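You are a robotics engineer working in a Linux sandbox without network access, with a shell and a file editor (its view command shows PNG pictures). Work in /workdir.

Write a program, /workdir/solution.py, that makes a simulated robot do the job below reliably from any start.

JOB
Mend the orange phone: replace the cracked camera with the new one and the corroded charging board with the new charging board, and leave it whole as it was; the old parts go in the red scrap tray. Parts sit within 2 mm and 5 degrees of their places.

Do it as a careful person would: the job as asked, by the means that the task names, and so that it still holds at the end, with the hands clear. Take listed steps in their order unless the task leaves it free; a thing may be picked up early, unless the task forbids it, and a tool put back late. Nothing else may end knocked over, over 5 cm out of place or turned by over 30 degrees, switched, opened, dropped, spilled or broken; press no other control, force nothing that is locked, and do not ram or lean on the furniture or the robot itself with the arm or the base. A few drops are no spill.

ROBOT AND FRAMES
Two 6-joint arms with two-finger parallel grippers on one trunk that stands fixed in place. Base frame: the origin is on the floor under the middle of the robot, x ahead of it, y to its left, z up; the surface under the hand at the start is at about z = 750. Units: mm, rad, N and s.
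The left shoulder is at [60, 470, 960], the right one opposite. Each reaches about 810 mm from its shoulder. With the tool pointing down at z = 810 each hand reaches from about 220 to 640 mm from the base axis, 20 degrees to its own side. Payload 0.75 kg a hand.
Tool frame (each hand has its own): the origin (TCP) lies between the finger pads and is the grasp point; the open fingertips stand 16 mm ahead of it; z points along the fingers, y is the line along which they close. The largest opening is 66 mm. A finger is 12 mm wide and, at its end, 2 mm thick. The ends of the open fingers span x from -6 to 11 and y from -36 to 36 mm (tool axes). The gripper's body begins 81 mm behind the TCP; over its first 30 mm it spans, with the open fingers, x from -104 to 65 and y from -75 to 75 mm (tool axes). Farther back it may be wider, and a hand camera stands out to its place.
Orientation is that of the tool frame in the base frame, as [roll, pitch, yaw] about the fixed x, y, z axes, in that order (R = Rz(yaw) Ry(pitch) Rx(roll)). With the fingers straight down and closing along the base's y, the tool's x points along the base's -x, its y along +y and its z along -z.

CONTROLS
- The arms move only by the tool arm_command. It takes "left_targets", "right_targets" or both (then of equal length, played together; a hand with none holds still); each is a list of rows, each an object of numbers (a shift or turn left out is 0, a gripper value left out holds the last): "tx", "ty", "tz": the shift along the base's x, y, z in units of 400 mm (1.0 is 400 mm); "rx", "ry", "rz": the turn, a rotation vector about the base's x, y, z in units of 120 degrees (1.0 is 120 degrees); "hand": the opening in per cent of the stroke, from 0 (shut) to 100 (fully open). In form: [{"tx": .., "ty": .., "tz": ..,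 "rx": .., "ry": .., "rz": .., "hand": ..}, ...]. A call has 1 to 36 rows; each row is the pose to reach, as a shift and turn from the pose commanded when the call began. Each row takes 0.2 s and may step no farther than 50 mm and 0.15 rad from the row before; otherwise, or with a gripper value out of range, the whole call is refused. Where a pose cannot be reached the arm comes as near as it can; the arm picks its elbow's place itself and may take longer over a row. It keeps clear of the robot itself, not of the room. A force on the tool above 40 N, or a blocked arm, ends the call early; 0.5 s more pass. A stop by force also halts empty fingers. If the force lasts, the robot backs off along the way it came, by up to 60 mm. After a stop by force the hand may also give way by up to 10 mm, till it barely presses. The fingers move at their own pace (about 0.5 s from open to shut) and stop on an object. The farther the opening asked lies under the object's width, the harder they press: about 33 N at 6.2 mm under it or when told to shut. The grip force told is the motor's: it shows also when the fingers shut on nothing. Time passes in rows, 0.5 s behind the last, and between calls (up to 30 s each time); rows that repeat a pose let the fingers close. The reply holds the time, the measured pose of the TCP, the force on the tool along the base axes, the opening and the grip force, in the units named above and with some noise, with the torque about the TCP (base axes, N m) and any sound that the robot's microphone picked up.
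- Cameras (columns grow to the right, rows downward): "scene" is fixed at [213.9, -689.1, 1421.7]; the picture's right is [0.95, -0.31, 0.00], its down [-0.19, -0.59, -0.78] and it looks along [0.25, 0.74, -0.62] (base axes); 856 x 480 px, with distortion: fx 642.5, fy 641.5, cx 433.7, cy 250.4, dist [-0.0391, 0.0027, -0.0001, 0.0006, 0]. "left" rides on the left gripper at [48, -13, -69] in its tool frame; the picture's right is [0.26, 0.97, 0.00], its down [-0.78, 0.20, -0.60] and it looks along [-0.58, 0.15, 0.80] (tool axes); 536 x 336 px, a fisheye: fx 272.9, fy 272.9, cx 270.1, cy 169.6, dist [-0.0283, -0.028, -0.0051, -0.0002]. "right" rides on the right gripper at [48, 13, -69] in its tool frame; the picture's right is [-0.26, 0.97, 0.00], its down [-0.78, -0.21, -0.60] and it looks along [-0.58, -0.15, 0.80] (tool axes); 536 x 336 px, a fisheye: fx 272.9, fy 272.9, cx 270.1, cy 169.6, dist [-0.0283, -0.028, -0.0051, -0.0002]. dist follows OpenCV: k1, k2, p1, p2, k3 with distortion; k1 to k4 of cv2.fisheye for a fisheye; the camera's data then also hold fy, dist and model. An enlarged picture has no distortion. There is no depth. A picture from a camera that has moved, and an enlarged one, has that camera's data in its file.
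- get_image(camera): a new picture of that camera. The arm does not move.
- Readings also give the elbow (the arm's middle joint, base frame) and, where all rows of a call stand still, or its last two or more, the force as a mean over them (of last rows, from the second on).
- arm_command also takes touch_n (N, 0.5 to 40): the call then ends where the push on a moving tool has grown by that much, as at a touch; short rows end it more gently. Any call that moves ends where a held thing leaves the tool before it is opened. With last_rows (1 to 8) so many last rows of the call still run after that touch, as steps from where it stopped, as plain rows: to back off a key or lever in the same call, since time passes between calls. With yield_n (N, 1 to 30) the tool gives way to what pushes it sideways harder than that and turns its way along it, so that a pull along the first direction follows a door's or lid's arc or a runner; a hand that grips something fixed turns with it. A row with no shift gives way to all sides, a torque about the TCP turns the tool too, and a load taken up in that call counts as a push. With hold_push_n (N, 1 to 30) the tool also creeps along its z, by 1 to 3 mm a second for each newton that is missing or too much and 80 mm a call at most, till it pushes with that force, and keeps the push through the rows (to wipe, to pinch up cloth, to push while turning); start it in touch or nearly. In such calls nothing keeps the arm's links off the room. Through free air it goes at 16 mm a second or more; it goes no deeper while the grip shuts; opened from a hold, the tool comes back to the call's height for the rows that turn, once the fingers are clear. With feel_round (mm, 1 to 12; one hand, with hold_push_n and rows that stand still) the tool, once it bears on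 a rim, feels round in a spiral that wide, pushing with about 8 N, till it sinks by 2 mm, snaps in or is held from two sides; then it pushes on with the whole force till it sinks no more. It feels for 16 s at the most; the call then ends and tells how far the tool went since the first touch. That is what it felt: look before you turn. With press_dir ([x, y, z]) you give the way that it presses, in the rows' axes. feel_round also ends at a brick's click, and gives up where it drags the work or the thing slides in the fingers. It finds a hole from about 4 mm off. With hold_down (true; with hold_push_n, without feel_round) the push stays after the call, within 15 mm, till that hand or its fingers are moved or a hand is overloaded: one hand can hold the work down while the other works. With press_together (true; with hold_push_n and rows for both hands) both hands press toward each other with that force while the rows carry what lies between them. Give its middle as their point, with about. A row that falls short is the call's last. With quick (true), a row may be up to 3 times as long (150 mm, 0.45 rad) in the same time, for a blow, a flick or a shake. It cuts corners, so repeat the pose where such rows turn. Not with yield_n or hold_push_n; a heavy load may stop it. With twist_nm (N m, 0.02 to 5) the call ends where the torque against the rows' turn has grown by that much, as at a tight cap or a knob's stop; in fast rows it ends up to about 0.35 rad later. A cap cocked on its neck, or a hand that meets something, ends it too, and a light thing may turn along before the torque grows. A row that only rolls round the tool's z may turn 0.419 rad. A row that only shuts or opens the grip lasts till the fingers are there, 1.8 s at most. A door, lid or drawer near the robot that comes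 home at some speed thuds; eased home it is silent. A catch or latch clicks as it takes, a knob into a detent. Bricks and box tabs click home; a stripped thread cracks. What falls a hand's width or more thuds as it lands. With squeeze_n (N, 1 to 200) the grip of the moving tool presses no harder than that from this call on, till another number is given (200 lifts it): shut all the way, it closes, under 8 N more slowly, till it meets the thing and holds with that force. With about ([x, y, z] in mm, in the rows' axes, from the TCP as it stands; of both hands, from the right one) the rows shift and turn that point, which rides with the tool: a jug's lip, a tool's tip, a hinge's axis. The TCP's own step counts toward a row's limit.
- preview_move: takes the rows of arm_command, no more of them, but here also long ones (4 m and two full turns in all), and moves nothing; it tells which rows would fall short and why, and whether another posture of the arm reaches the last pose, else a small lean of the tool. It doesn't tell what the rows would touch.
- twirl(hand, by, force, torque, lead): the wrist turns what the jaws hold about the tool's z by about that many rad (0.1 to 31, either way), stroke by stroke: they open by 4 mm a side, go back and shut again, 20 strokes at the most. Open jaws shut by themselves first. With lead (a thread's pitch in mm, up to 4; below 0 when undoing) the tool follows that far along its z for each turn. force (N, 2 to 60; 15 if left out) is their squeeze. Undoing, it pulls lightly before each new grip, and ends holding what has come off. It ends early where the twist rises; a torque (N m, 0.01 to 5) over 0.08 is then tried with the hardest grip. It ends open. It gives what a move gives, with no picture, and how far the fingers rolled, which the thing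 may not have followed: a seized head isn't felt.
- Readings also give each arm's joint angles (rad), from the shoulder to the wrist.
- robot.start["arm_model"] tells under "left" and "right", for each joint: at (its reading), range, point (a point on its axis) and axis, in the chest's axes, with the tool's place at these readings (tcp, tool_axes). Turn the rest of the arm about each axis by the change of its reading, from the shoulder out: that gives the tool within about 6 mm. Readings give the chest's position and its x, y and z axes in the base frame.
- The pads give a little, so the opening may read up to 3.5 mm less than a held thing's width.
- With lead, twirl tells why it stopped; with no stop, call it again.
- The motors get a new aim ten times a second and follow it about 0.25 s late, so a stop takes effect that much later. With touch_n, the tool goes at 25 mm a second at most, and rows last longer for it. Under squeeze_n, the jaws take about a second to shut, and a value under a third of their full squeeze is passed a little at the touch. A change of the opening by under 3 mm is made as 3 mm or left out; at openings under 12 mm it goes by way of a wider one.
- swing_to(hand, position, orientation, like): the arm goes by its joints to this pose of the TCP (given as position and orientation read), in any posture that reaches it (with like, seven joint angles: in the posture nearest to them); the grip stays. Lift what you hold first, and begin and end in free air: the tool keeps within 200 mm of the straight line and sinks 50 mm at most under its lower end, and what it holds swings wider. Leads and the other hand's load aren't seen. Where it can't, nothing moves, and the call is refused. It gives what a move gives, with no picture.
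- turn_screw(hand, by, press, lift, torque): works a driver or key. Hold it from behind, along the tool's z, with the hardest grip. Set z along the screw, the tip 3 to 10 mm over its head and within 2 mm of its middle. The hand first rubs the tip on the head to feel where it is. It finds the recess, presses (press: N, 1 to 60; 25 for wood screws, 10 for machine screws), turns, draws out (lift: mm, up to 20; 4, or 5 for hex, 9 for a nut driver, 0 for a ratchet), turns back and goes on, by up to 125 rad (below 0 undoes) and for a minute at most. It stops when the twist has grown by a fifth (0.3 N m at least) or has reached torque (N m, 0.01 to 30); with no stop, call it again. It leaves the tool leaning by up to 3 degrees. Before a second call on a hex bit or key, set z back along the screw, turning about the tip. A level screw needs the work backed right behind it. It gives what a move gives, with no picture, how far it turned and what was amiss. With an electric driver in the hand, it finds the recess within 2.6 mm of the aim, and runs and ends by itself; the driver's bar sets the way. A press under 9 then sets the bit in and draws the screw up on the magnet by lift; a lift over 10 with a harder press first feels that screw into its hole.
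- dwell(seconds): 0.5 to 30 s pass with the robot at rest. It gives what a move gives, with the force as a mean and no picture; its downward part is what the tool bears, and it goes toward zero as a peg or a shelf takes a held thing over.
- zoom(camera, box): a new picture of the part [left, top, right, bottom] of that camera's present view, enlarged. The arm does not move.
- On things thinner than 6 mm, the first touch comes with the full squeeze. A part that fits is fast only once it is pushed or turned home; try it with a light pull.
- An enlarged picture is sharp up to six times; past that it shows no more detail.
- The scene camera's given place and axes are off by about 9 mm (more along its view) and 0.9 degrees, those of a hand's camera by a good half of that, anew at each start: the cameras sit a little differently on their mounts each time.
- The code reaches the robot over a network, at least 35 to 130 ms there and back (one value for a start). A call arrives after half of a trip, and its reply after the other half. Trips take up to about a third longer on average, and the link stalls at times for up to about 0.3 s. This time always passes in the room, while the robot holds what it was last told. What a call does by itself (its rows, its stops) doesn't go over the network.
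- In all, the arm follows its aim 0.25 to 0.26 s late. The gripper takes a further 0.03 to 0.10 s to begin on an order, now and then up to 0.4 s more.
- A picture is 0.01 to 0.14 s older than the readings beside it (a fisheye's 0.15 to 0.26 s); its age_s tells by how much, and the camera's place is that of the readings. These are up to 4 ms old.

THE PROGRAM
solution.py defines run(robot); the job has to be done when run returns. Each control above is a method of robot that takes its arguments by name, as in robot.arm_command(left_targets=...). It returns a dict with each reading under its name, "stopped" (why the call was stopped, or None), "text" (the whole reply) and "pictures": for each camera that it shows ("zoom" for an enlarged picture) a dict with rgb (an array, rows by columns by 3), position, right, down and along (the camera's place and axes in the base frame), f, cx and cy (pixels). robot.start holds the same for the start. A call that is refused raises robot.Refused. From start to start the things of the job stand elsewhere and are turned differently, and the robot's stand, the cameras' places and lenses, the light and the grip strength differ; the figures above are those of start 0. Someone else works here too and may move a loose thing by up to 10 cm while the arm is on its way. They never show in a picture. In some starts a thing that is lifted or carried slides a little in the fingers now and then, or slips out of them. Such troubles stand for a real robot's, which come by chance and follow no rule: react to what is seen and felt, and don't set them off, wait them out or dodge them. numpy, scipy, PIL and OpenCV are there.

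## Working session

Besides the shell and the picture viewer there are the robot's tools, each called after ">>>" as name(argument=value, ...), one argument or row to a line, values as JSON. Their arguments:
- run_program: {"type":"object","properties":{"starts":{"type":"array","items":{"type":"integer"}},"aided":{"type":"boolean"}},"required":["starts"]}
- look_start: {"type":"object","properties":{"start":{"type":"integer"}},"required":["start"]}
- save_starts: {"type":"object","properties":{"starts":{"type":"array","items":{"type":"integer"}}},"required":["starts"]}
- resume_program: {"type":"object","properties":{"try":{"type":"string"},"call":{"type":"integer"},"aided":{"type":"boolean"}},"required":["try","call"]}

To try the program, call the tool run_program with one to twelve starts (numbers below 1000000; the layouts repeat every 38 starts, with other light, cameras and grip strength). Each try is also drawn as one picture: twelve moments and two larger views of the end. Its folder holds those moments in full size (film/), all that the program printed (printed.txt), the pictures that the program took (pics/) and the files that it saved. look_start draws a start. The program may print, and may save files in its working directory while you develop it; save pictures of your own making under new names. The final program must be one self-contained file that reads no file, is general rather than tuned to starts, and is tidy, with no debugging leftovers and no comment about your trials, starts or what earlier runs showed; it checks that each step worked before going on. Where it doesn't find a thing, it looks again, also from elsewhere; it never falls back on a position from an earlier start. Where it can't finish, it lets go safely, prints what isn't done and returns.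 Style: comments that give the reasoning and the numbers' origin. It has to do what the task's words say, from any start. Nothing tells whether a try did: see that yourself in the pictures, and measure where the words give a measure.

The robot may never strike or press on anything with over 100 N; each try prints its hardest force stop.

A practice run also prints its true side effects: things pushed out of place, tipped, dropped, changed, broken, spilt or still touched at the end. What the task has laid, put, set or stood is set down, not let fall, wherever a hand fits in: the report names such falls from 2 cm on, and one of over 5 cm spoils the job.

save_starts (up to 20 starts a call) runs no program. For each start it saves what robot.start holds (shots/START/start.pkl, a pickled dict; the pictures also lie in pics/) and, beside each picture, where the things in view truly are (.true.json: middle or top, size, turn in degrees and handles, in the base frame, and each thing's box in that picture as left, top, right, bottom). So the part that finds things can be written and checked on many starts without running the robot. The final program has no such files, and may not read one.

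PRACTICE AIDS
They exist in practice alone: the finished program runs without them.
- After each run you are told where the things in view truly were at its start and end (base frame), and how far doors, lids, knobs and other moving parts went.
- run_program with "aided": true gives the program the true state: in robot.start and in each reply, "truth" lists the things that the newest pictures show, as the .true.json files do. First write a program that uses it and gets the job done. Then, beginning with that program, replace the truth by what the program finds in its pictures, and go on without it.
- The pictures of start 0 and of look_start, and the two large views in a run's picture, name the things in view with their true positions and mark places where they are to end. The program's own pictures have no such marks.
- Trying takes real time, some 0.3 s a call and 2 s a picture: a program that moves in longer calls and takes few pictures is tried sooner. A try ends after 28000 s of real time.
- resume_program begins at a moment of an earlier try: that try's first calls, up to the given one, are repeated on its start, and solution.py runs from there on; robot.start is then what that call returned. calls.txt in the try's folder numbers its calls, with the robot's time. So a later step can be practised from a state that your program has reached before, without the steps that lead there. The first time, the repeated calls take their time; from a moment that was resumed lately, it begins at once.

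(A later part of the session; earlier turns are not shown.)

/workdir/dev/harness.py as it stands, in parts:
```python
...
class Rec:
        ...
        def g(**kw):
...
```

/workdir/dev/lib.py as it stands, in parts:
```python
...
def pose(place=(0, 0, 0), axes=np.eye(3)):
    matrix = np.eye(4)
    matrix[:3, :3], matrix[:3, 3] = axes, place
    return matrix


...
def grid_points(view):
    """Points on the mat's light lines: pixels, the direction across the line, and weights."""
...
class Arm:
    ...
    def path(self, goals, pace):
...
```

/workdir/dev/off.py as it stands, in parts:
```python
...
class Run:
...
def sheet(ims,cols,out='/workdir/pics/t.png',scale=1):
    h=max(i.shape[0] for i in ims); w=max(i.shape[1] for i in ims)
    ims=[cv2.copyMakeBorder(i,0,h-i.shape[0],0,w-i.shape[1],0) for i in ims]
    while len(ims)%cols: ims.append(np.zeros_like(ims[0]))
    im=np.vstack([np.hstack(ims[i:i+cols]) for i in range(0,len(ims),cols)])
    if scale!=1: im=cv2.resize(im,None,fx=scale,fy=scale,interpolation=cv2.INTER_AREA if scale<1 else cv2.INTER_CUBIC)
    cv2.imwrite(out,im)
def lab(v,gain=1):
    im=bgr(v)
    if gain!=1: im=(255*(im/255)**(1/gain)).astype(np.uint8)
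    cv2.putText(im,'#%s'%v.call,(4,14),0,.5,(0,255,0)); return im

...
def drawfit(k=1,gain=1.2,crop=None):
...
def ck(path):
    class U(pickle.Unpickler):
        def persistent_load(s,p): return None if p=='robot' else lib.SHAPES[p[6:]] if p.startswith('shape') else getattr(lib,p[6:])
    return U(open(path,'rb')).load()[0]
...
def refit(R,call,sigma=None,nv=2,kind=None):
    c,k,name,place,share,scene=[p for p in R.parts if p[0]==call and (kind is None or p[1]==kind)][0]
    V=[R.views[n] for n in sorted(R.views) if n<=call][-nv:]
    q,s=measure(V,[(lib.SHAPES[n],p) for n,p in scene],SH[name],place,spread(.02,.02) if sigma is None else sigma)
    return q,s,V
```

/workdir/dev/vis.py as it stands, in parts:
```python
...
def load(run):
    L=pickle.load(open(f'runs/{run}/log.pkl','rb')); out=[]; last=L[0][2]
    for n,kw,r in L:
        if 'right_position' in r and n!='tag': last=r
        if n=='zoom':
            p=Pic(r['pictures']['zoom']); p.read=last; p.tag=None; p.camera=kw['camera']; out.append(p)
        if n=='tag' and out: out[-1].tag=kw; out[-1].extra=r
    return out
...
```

```bash
cd /workdir; sed -n '/^\[205\] PLAN/,/^\[252\] ====/p' runs/017_start11/out.txt | cut -c1-190 | sed 's/   */ /g' | grep -v -E "spot|located"; sed -n '/^\[157\] /,/^\[173\] ====/p' runs/017_start11/out.txt | cut -c1-190 | sed 's/   */ /g' | grep -v -E "spot|located";  sed -n '/^\[194\] PLAN/,/^\[214\] load/p' runs/017_start1/out.txt | cut -c1-190 | sed 's/   */ /g' | grep -v -E "spot|located"
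```

```text
[205] PLAN in the phone right grip [51. 17.] 0 lean 6 new camera [51. 17. 32.7] yaw -0.0 tilt 0.0 off [ 0. -0. 0.] 0.8
[209] see new camera [-48.68 144.61 10.99] yaw 0.0 tilt 0.0 |true [-49. 145. 11.] 0 0 0.87
[212] see new camera [-48.64 144.55 10.99] yaw -0.1 tilt 0.0 |true [-49. 145. 11.] 0 0 0.86
[215] settle 2 [-0.67 0.18 0.03] [ 0.01 0.17 -0.09]
[216] down [-0.01 -0.89 -0.31] [-0.24 0.08 0.17]
[217] gripped 10.9 [-0.93 -0. -2.26] [-0.04 0.15 -0. ]
[219] load new camera [-47.72 145.32 13.81] yaw 0.2 tilt 1.2 |true [-48. 146. 14.] 0 0 0.93 [ 1.1 -0.04 2.95 1.18 -0.63 0. ]
[223] load new camera [-47.74 143.47 24.87] yaw 0.2 tilt 1.3 |true [-48. 144. 25.] 0 0 0.93 [ 0.04 -0.02 -0.03 -0. 0.01 0. ]
[226] load new camera [48.98 15.22 43.43] yaw -0.1 tilt 0.8 off [-2.02 -1.78 10.73] |true [49. 15. 44.] 0 2 0.77 [-0.04 -0.02 0.01 0.04 -0.24 -0. ]
[232] settle 5 [0.46 0.43 0.56] [ 0.07 -0.22 -0.03]
[234] load new camera [50.45 16.75 39.15] yaw 0.0 tilt 0.2 off [-0.55 -0.25 6.45] |true [50. 17. 40.] 0 1 0.81 [ 0.03 -0.01 -0.02 -0.03 -0.25 0. ]
[243] settle 8 [-0.04 -0.15 -0.11] [-0.17 -0.05 0.03]
[244] sunk new camera [51.09 16.86 32.72] yaw 0.1 tilt 0.1 off [ 0.09 -0.14 0.02] |true [50. 17. 40.] 0 1 0.00
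[245] bear 5 [ 0.08 -0. -0.22] [3.1 1.5 7.9]
[246] bear 9 [ 0.08 -0.11 -0.33] [-1.2 -0.8 11. ]
[247] bear 14 [ 0.16 -0.23 -0.47] [-1.2 -1.1 14.7]
[248] TEXT ['heard: snap']
[248] bear 20 [ 0.24 -0.33 -0.58] [-0.9 -0.8 19.7]
[252] see new camera [51. 16.96 32.7 ] yaw -0.9 tilt 0.0 off [-0. -0.04 0. ] |true [51. 17. 33.] 0 0 0.90
[252] ==== STEP 6 corroded charging board in the scrap tray real 493
[157] down [-1.46 1.61 0.59] [ 0.41 0.55 -0.3 ]
[158] TEXT ['heard: pop']
[158] gripped 56.9 [ 1.4 -0. -3.12] [-0.24 -0.83 0. ]
[160] load mainboard cover [46.91 0.26 34.65] yaw -0.3 tilt 0.9 off [0.91 0.26 1.55] |true [46. 1. 36.] 0 0 0.84 [ 0.98 -0.29 1.57 -0.87 -0.13 0.17]
[164] load mainboard cover [45.22 -0.05 45.98] yaw -0.3 tilt 0.9 off [-0.78 -0.05 12.88] |true [45. 0. 46.] 0 1 0.76 [-0.31 0.19 0.7 0.25 -0.06 0.02]
[167] load mainboard cover [-120.04 15.06 23.14] yaw -0.2 tilt 0.2 |true [-121. 15. 23.] 0 1 0.81 [-0.11 0.05 0.18 0.06 -0.05 0.03]
[168] settle 0 [ 0.42 0.77 -0.9 ] [ 0.25 -0.05 -0.32]
[169] laid -0.00013882272320131506
[173] see mainboard cover [-119.82 15.05 -0.12] yaw 0.5 tilt 0.0 |true [-120. 15. 0.] 0 0 0.84
[173] ==== STEP 8 cracked camera in the scrap tray real 370
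[194] PLAN in the phone right grip [51. 17.] 0 lean 18 new camera [51. 17. 32.7] yaw -0.0 tilt 0.0 off [-0. 0. 0.] 4.2
[198] see new camera [-48.66 144.52 10.99] yaw -1.0 tilt 0.0 |true [-49. 145. 11.] 0 0 0.96
[201] see new camera [-48.61 144.47 10.98] yaw -0.9 tilt 0.0 |true [-49. 145. 11.] 0 0 0.92
[206] settle 4 [-0.5 -0.32 0.7 ] [ 0.03 0.26 -0.13]
[211] down [-1.98 -4.39 -2.66] [-1.14 0.35 0.07]
[212] gripped 10.9 [5.77 0. 1.74] [ 1.05 -0.09 -0. ]
[214] load new camera [-51.42 143.54 10.83] yaw -0.1 tilt 0.1 |true [-52. 144. 11.] 0 0 0.79 [-2.71 -0.02 -0.13 -0.04 0.16 0.01]
```

```bash
cd /workdir; grep -v "^ " runs/017_start3/out.txt | tail -22 | cut -c1-190 | sed 's/   */ /g'; tail -14 runs/017_start3/calls.txt | cut -c1-200; grep -n swing runs/017_start12/calls.txt | cut -c1-200
```

```text
[191] see cracked camera [50.94 16.91 32.7 ] yaw -0.8 tilt 0.0 off [-0.06 -0.09 -0. ] |true [51. 17. 33.] 0 0 0.79
[192] settle 0 [-0.55 -0.11 -0.54] [-0.1 -0.17 -0.13]
[194] down [-0.41 -0.54 0.03] [0.08 0.18 0.18]
[195] TEXT ['heard: pop']
[195] gripped 10.5 [ 0.91 0. -2.04] [ 0.12 -0.38 -0. ]
[197] located right [553.37 -71. 54.45] [0.06 0.16 0.28] [-0. -0.27 0.03] 0.87
[197] load cracked camera [52.3 16.16 33.11] yaw 0.1 tilt 0.4 off [ 1.3 -0.84 0.41] |true [51. 16. 35.] 0 1 0.84 [ 1.14 -0.18 0.11 0.07 -0.13 -0. ]
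[201] located right [553.47 -71.72 67.38] [ 0.26 -0.22 -0.19] [ 0.04 0.04 -0.11] 0.91
[201] load cracked camera [52.04 15.37 46.51] yaw -0.1 tilt 0.9 off [ 1.04 -1.63 13.81] |true [51. 16. 48.] 0 0 0.67 [-0.35 0. 0.47 0.02 -0.59 -0. ]
[204] located right [440.68 0.75 42.64] [-0.23 -0.27 0.18] [0.08 0.07 0.16] 0.76
[204] load cracked camera [-61.38 87.7 22.04] yaw -0.2 tilt 0.4 |true [-63. 88. 23.] 0 1 0.78 [-0.2 -0. 0.29 0.04 -0.31 -0. ]
[205] settle 0 [ 0.35 0.15 -0.52] [ 0.36 -0.01 -0.25]
[206] laid -1.1810866745945034
[210] located right [440.87 1.21 41.28] [-0.04 -0. -0.05] [ 0.02 -0.09 0.06] 0.78
[210] see cracked camera [-61.93 88.72 -0.01] yaw -0.2 tilt 0.0 |true [-62. 89. 0.] 0 0 0.91
[210] PLAN in the scrap tray left grip [51. 17.] 0 lean 18 cracked camera [ 63.85 161.5 4. ] yaw -30.0 tilt 0.0 5.8
[219] mount [ 52.63 -9.59 -67.35] [-0.45 -0.04 -0.41] 0.9416666666666667 [0.17 0.23 0.18] [0.11 0.14 0.09]
[220] located left [326.43 45.75 129.8 ] [-1.87 1.65 -0.4 ] [ 0.3 -0.99 -0.39] 0.39
[220] Traceback (most recent call last):
Refused: it found no way there; nothing moved

[220] real time 492
207 346.2 s arm_command
208 348.8 s arm_command
209 348.9 s zoom
210 349.1 s zoom
211 351.5 s arm_command
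212 353.5 s swing_to
213 355.2 s swing_to
214 356.4 s arm_command
215 356.6 s zoom
216 356.7 s zoom
217 357.9 s arm_command
218 358.0 s zoom
219 358.2 s zoom
220 358.5 s zoom
1:1 1.6 s swing_to
2:2 2.8 s swing_to
268:268 409.6 s swing_to
269:269 411.3 s swing_to
315:315 474.9 s swing_to
323:323 489.3 s swing_to
324:324 490.7 s swing_to
539:539 790.7 s swing_to
```

```bash
cd /workdir; cat > /tmp/t5.py <<'E'
import sys; sys.path.insert(0,'/workdir/dev')
from off import *
ims=[]
for s,ns in ((3,(220,)),(12,(276,280))):
    R=Run('017_start%d'%s)
    for n in ns: ims.append(lab(R.views[n]))
    for n in R.replies:
        e=R.replies[n]
        if e[0]=='swing_to': print(s,n,e[1]['hand'],np.array(e[1]['position']),e[2][e[1]['hand']+'_joint angles'])
J=ck('runs/017_start3/ck_50.pkl')
import pickle
st=pickle.load(open('shots/0/start.pkl','rb')); print(st['arm_model']['left']['range'],st['arm_model']['right']['range'])
sheet(ims,3)
E
python3 /tmp/t5.py; grep -E "^\[(1|2|3|4|5|6|7|8|9|10|11|12)\] (located|squares|mount)" runs/017_start*/out.txt | cut -c1-150
```

```text
3 1 left [ 300.  300. 1050.] [0.621, -0.197, 0.0, 1.841, 0.002, 1.513, 0.616]
3 2 right [ 330. -130.  890.] [0.894, 0.374, 0.0, 1.648, 0.003, 1.133, 0.557]
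3 212 right [ 300. -300. 1050.] [0.623, -0.195, 0.0, 1.838, -0.002, 1.517, 0.627]
3 213 left [330.  40. 890.] [1.009, 0.611, 0.0, 1.267, 0.002, 1.292, 0.316]
12 1 left [ 300.  300. 1050.] [0.621, -0.192, 0.0, 1.834, 0.002, 1.522, 0.62]
12 2 right [ 330. -130.  890.] [0.899, 0.372, 0.0, 1.663, -0.002, 1.129, 0.557]
12 268 right [ 300. -300. 1050.] [0.623, -0.194, 0.0, 1.838, -0.003, 1.517, 0.621]
12 269 left [330.  40. 890.] [1.007, 0.614, 0.0, 1.262, 0.003, 1.299, 0.312]
12 315 left [544.9  17.3 806.1] [0.75, 1.075, 0.0, 0.721, 0.005, 0.955, -0.059]
12 323 left [ 300.  300. 1050.] [0.621, -0.194, 0.0, 1.836, -0.002, 1.518, 0.611]
12 324 right [ 330. -130.  890.] [0.897, 0.375, 0.0, 1.66, 0.002, 1.136, 0.557]
12 539 right [ 300. -300. 1050.] [0.621, -0.194, 0.0, 1.84, 0.002, 1.513, 0.609]
runs/017_start0/out.txt:[8] mount [ 40.08  12.56 -70.96] [-0.19 -0.28  0.24] 0.7388888888888889 [0.15 0.22 0.26] [0.14 0.13 0.07]
runs/017_start0/out.txt:[9] squares [0. 0. 0. 0. 0. 0. 0. 0. 0.]
runs/017_start0/out.txt:[9] located right [ 316.84 -142.89  133.24] [-12.66 -10.49  -3.36] [-2.74 -4.    0.86] 0.59
runs/017_start0/out.txt:[12] located right [ 378.94 -154.82  115.36] [-5.82  0.88  0.34] [-0.79 -2.55 -0.08] 0.89
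runs/017_start1/out.txt:[8] mount [ 55.16  13.31 -74.33] [-0.09  0.46 -0.8 ] 0.9333333333333333 [0.2  0.26 0.22] [0.11 0.16 0.09]
runs/017_start1/out.txt:[9] squares [0. 0. 0. 0. 0. 0. 0. 0. 0.]
runs/017_start1/out.txt:[9] located right [ 333.63 -121.55  137.62] [ 3.63 11.15  0.92] [1.4  0.57 2.93] 0.79
runs/017_start1/out.txt:[12] located right [ 392.28 -149.99  113.94] [-3.25 -1.74 -1.58] [-0.22 -1.35  0.12] 0.88
runs/017_start11/out.txt:[8] mount [ 44.    16.35 -56.51] [-0.15  0.39  0.21] 0.8430555555555556 [0.12 0.2  0.16] [0.11 0.12 0.08]
runs/017_start11/out.txt:[9] squares [0. 0. 0. 0. 0. 0. 0. 0. 0.]
runs/017_start11/out.txt:[9] located right [ 338.97 -125.11  135.89] [10.07  5.89 -0.71] [-1.89  1.84  1.83] 0.67
runs/017_start11/out.txt:[12] located right [ 389.38 -150.49  115.85] [-5.32 -2.07  0.59] [ 0.19 -2.    0.14] 0.89
runs/017_start12/out.txt:[8] mount [ 47.98  13.17 -65.24] [-0.27  0.45  0.06] 0.9875 [0.14 0.18 0.16] [0.09 0.12 0.07]
runs/017_start12/out.txt:[9] squares [0. 0. 0. 0. 0. 0. 0. 0. 0.]
runs/017_start12/out.txt:[9] located right [ 334.97 -131.54  135.34] [8.67 3.46 1.24] [-1.68  1.05 -1.88] 0.77
runs/017_start12/out.txt:[12] located right [ 390.85 -148.42  113.49] [-3.93  0.97 -1.91] [-0.66 -1.13 -0.1 ] 0.89
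runs/017_start3/out.txt:[8] mount [ 44.98  12.63 -70.87] [-0.17  0.1  -0.14] 0.9666666666666667 [0.15 0.18 0.17] [0.09 0.12 0.06]
runs/017_start3/out.txt:[9] squares [0. 0. 0. 0. 0. 0. 0. 0. 0.]
runs/017_start3/out.txt:[9] located right [ 340.67 -122.07  135.59] [ 9.37 10.33 -1.01] [-2.38  0.47  8.47] 0.57
runs/017_start3/out.txt:[12] located right [ 383.35 -161.01  113.41] [-5.44 -5.11 -0.16] [ 0.8  -2.3   0.35] 0.85
runs/017_start7/out.txt:[8] mount [ 52.39  15.23 -66.18] [ 0.12 -0.24 -0.3 ] 0.7916666666666666 [0.16 0.27 0.21] [0.13 0.14 0.1 ]
runs/017_start7/out.txt:[9] squares [0. 0. 0. 0. 0. 0. 0. 0. 0.]
runs/017_start7/out.txt:[9] located right [ 336.97 -120.21  135.56] [ 8.07 11.29 -1.34] [-1.53  1.13  4.38] 0.76
runs/017_start7/out.txt:[12] located right [ 391.22 -150.74  114.64] [-4.87 -4.26  0.25] [ 0.39 -2.08  0.15] 0.91Traceback (most recent call last):
  File "/tmp/t5.py", line 10, in <module>
    J=ck('runs/017_start3/ck_50.pkl')
  File "/workdir/dev/off.py", line 63, in ck
    return U(open(path,'rb')).load()[0]
             ~~~~^^^^^^^^^^^
FileNotFoundError: [Errno 2] No such file or directory: 'runs/017_start3/ck_50.pkl'
```

View /workdir/pics/t.png

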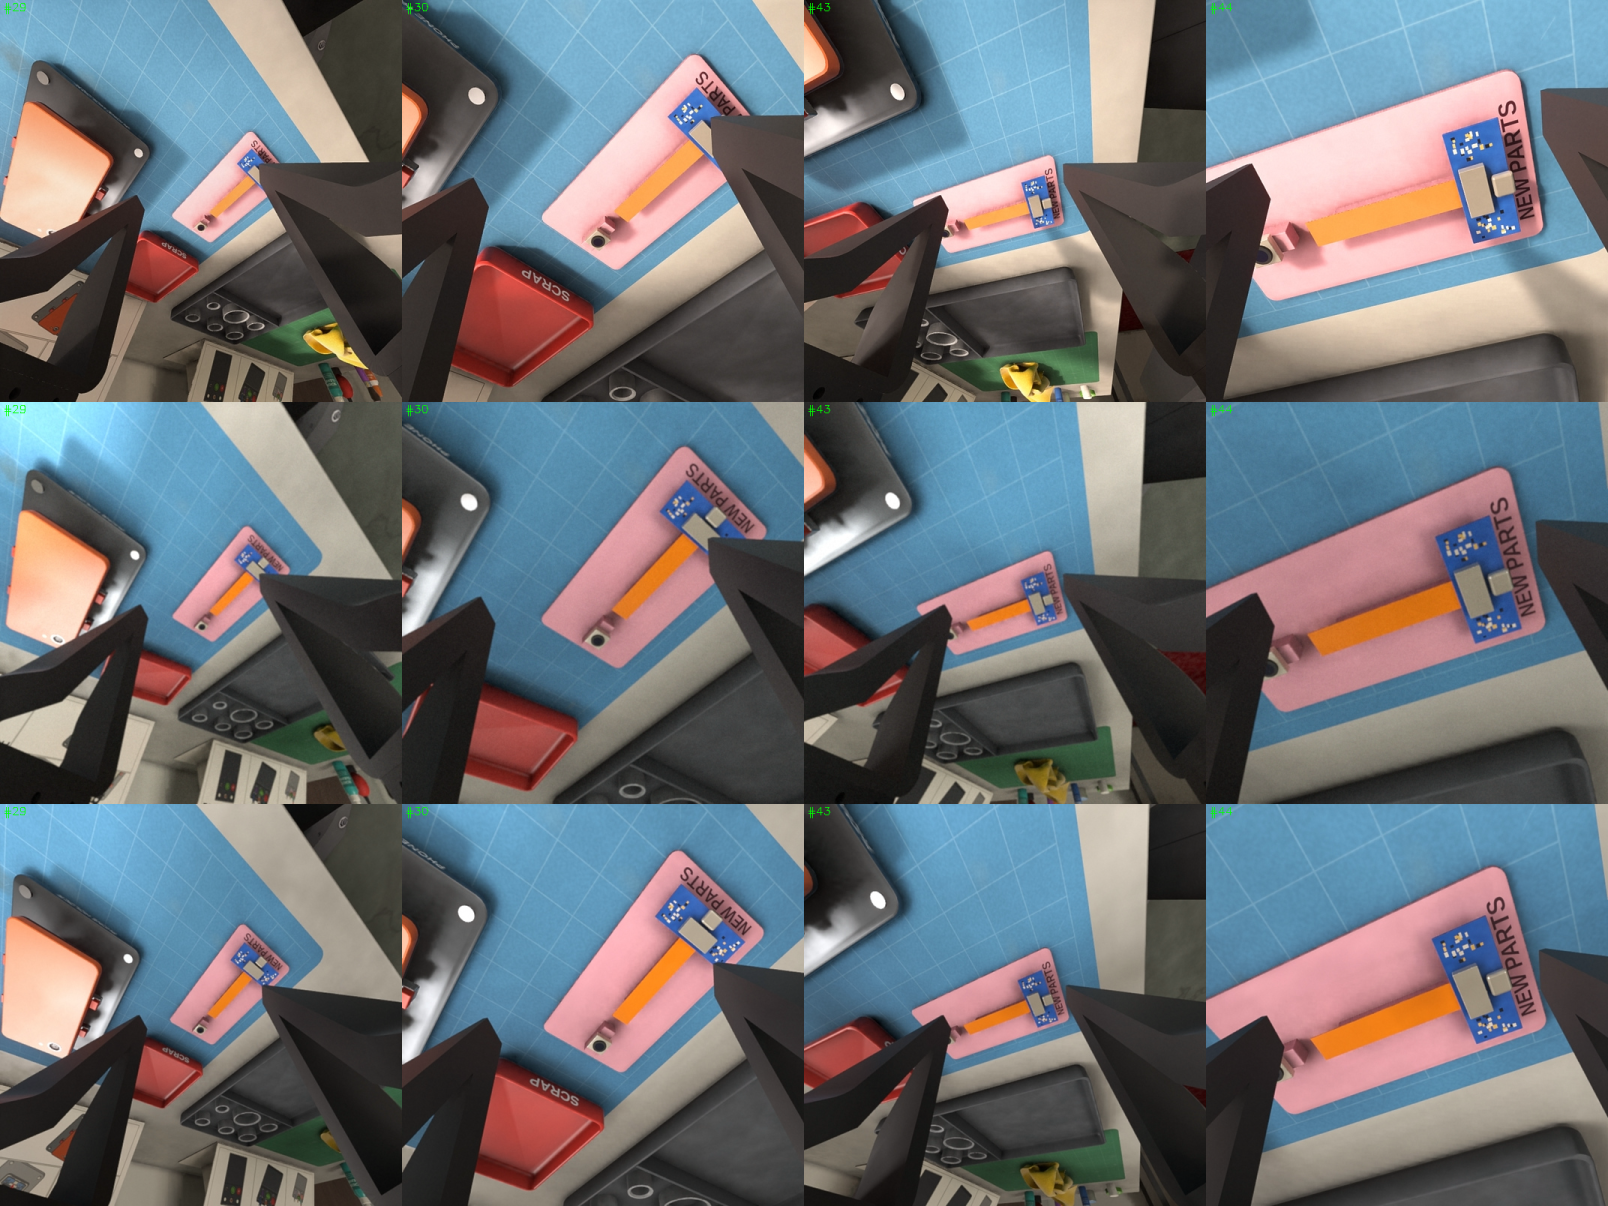

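```bash
cd /workdir; cat > /tmp/t5.py <<'E'
import sys; sys.path.insert(0,'/workdir/dev')
from off import *
ims=[]
for s,ns in ((3,(220,9)),(12,(276,))):
    R=Run('017_start%d'%s)
    for n in ns:
        v=R.views[n]; im=lab(v); g=grid_points(v)
        print(s,n,None if g is None else len(g[0]), v.pose[:3,3])
        if g is not None:
            for p in g[0].astype(int): im[p[1],p[0]]=(0,0,255)
        ims.append(im)
import pickle
st=pickle.load(open('shots/0/start.pkl','rb')); print(st['arm_model']['left']['range'],st['arm_model']['right']['range'])
sheet(ims,3)
E
python3 /tmp/t5.py
```

```text
3 220 313 [283.3  63.6 949.9]
3 9 1564 [ 295.67 -128.38  207.28]
12 276 355 [282.7   66.58 207.56]
[[-3.05433, 3.05433], [-1.81514, 1.22173], [0.0, 0.0], [0.03491, 3.10669], [-3.05433, 3.05433], [-1.8326, 2.19911], [-3.05433, 3.05433]] [[-3.05433, 3.05433], [-1.81514, 1.22173], [0.0, 0.0], [0.03491, 3.10669], [-3.05433, 3.05433], [-1.8326, 2.19911], [-3.05433, 3.05433]]
```

View /workdir/pics/t.png

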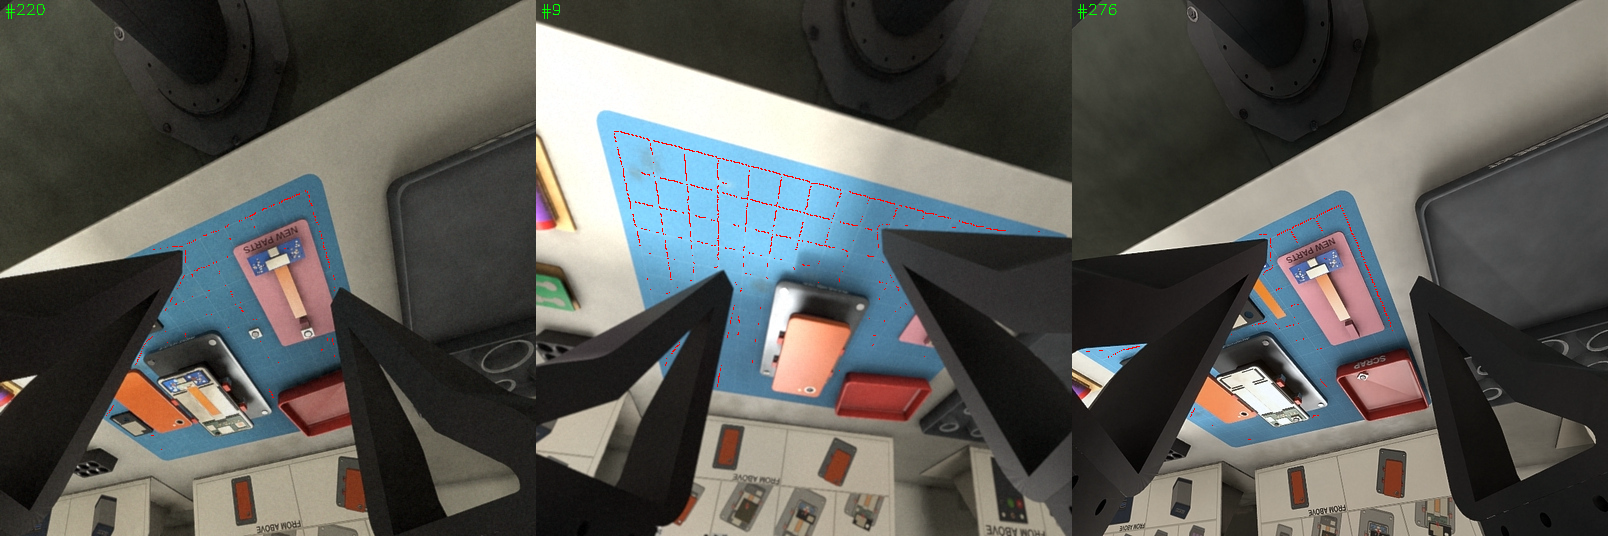

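```bash
cd /workdir; cat runs/017_start*/out.txt runs/016*/out.txt | grep located | awk '{print $NF}' | sort -n | awk '{a[NR]=$1} END{print NR; for(i=1;i<=14;i++) printf "%s ",a[i]; print "... median",a[int(NR/2)]}'; grep -h squares runs/017*/out.txt runs/016*/out.txt | grep -v "0\. 0\. 0\. 0\. 0\. 0\. 0\. 0\." | head; cat runs/017_start*/out.txt | grep -E "^\[[0-9]+\] (see|load) " | python3 -c "
import sys,re,collections,numpy as np
D=collections.defaultdict(list)
for l in sys.stdin:
    m=re.match(r'\[\d+\] (see|load) ([a-z ]+) \[.*\|true \[.*?\] \S+ \S+ (\d\.\d\d)',l)
    if m: D[(m[2],m[1],'phone' if ' off ' in l else '')].append(float(m[3]))
for k in sorted(D): print(k,len(D[k]),np.percentile(D[k],[0,10,50]).round(2))
"
```

```text
478
0.39 0.57 0.59 0.61 0.66 0.67 0.68 0.69 0.69 0.69 0.69 0.7 0.7 0.7 ... median 0.84
('battery', 'load', '') 10 [0.85 0.85 0.93]
('battery', 'load', 'phone') 16 [0.84 0.88 0.9 ]
('battery', 'see', '') 12 [0.88 0.9  0.92]
('battery', 'see', 'phone') 14 [0.67 0.89 0.94]
('corroded charging board', 'load', '') 5 [0.82 0.83 0.86]
('corroded charging board', 'load', 'phone') 4 [0.38 0.39 0.45]
('corroded charging board', 'see', '') 5 [0.85 0.87 0.91]
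('corroded charging board', 'see', 'phone') 4 [0.56 0.57 0.66]
('cracked camera', 'load', '') 4 [0.54 0.58 0.72]
('cracked camera', 'load', 'phone') 8 [0.67 0.7  0.76]
('cracked camera', 'see', '') 4 [0.76 0.77 0.84]
('cracked camera', 'see', 'phone') 8 [0.74 0.77 0.83]
('mainboard cover', 'load', '') 10 [0.81 0.81 0.86]
('mainboard cover', 'load', 'phone') 16 [0.74 0.76 0.84]
('mainboard cover', 'see', '') 10 [0.82 0.84 0.89]
('mainboard cover', 'see', 'phone') 14 [0.84 0.84 0.9 ]
('new camera', 'load', '') 6 [0.79 0.79 0.86]
('new camera', 'load', 'phone') 9 [0.76 0.77 0.81]
('new camera', 'see', '') 6 [0.84 0.85 0.88]
('new camera', 'see', 'phone') 2 [0.77 0.78 0.84]
('new charging board', 'load', '') 4 [0.91 0.91 0.93]
('new charging board', 'load', 'phone') 4 [0.4  0.41 0.42]
('new charging board', 'see', '') 4 [0.9  0.9  0.91]
('new charging board', 'see', 'phone') 2 [0.52 0.53 0.56]
('phone back', 'load', '') 10 [0.89 0.92 0.97]
('phone back', 'load', 'phone') 18 [0.88 0.9  0.95]
('phone back', 'see', '') 10 [0.79 0.86 0.9 ]
('phone back', 'see', 'phone') 14 [0.89 0.9  0.92]
('scrap tray', 'see', '') 5 [0.88 0.89 0.93]
('speaker housing', 'load', '') 11 [0.8  0.81 0.87]
('speaker housing', 'load', 'phone') 15 [0.88 0.91 0.95]
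('speaker housing', 'see', '') 10 [0.82 0.86 0.9 ]
('speaker housing', 'see', 'phone') 15 [0.89 0.9  0.94]
```

```bash
cd /workdir; grep -E "load new charging" runs/017_start1[12]/out.txt | cut -c1-200; cat > /tmp/t5.py <<'E'
import sys; sys.path.insert(0,'/workdir/dev')
from off import *
ims=[]
for s in (11,12):
    R=Run('017_start%d'%s)
    c=[p[0] for p in R.parts if p[1]=='load' and p[2]=='new charging board'][-1]
    q,sh,V=refit(R,c); print(sh); ims+=drawfit(1,1)
sheet(ims,2,scale=1.3)
E
python3 /tmp/t5.py
```

```text
runs/017_start11/out.txt:[297] load new charging board [-111.88  142.75   11.45] yaw 2.5 tilt 0.2 |true [-112.  143.   11.] 3 0 0.92 [ 0.03  0.01  0.29 -0.02 -0.16 -0.14]
runs/017_start11/out.txt:[301] load new charging board [-111.37  142.99   24.6 ] yaw 2.5 tilt 0.3 |true [-112.  143.   24.] 3 0 0.94 [-0.06 -0.01  0.1   0.05  0.09  0.04]
runs/017_start11/out.txt:[304] load new charging board [-21.32   1.81  43.91] yaw 0.3 tilt 0.3 off [ 0.53  1.81 11.11] |true [-21.   2.  44.] 0 0 0.42 [ 0.12  0.03 -0.12  0.13 -0.13  0.01]
runs/017_start11/out.txt:[308] load new charging board [-20.91   0.23  40.83] yaw -0.0 tilt 0.9 off [0.94 0.23 8.03] |true [-21.   0.  41.] 0 0 0.40 [ 0.2  -0.02 -0.22  0.09 -0.68  0.04]
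runs/017_start12/out.txt:[340] load new charging board [-110.87  143.14   11.19] yaw 0.0 tilt 0.1 |true [-111.  143.   11.] 0 0 0.91 [-0.72  0.02  0.23 -0.14  0.08  0.12]
runs/017_start12/out.txt:[344] load new charging board [-111.47  141.89   22.17] yaw -0.0 tilt 0.5 |true [-112.  142.   22.] 0 1 0.94 [-0.01 -0.    0.1  -0.    0.09  0.01]
runs/017_start12/out.txt:[347] load new charging board [-22.09  -0.18  44.49] yaw 0.1 tilt 0.4 off [-0.24 -0.18 11.69] |true [-22.   0.  44.] 0 0 0.45 [-0.12 -0.05  0.31 -0.14  0.09  0.02]
runs/017_start12/out.txt:[350] load new charging board [-21.56  -0.32  40.14] yaw 0.1 tilt 0.8 off [ 0.29 -0.32  7.34] |true [-22.   0.  40.] 0 0 0.42 [ 0.1   0.   -0.11  0.11 -0.69 -0.02]
0.39690107270560193
0.4204035874439462
```

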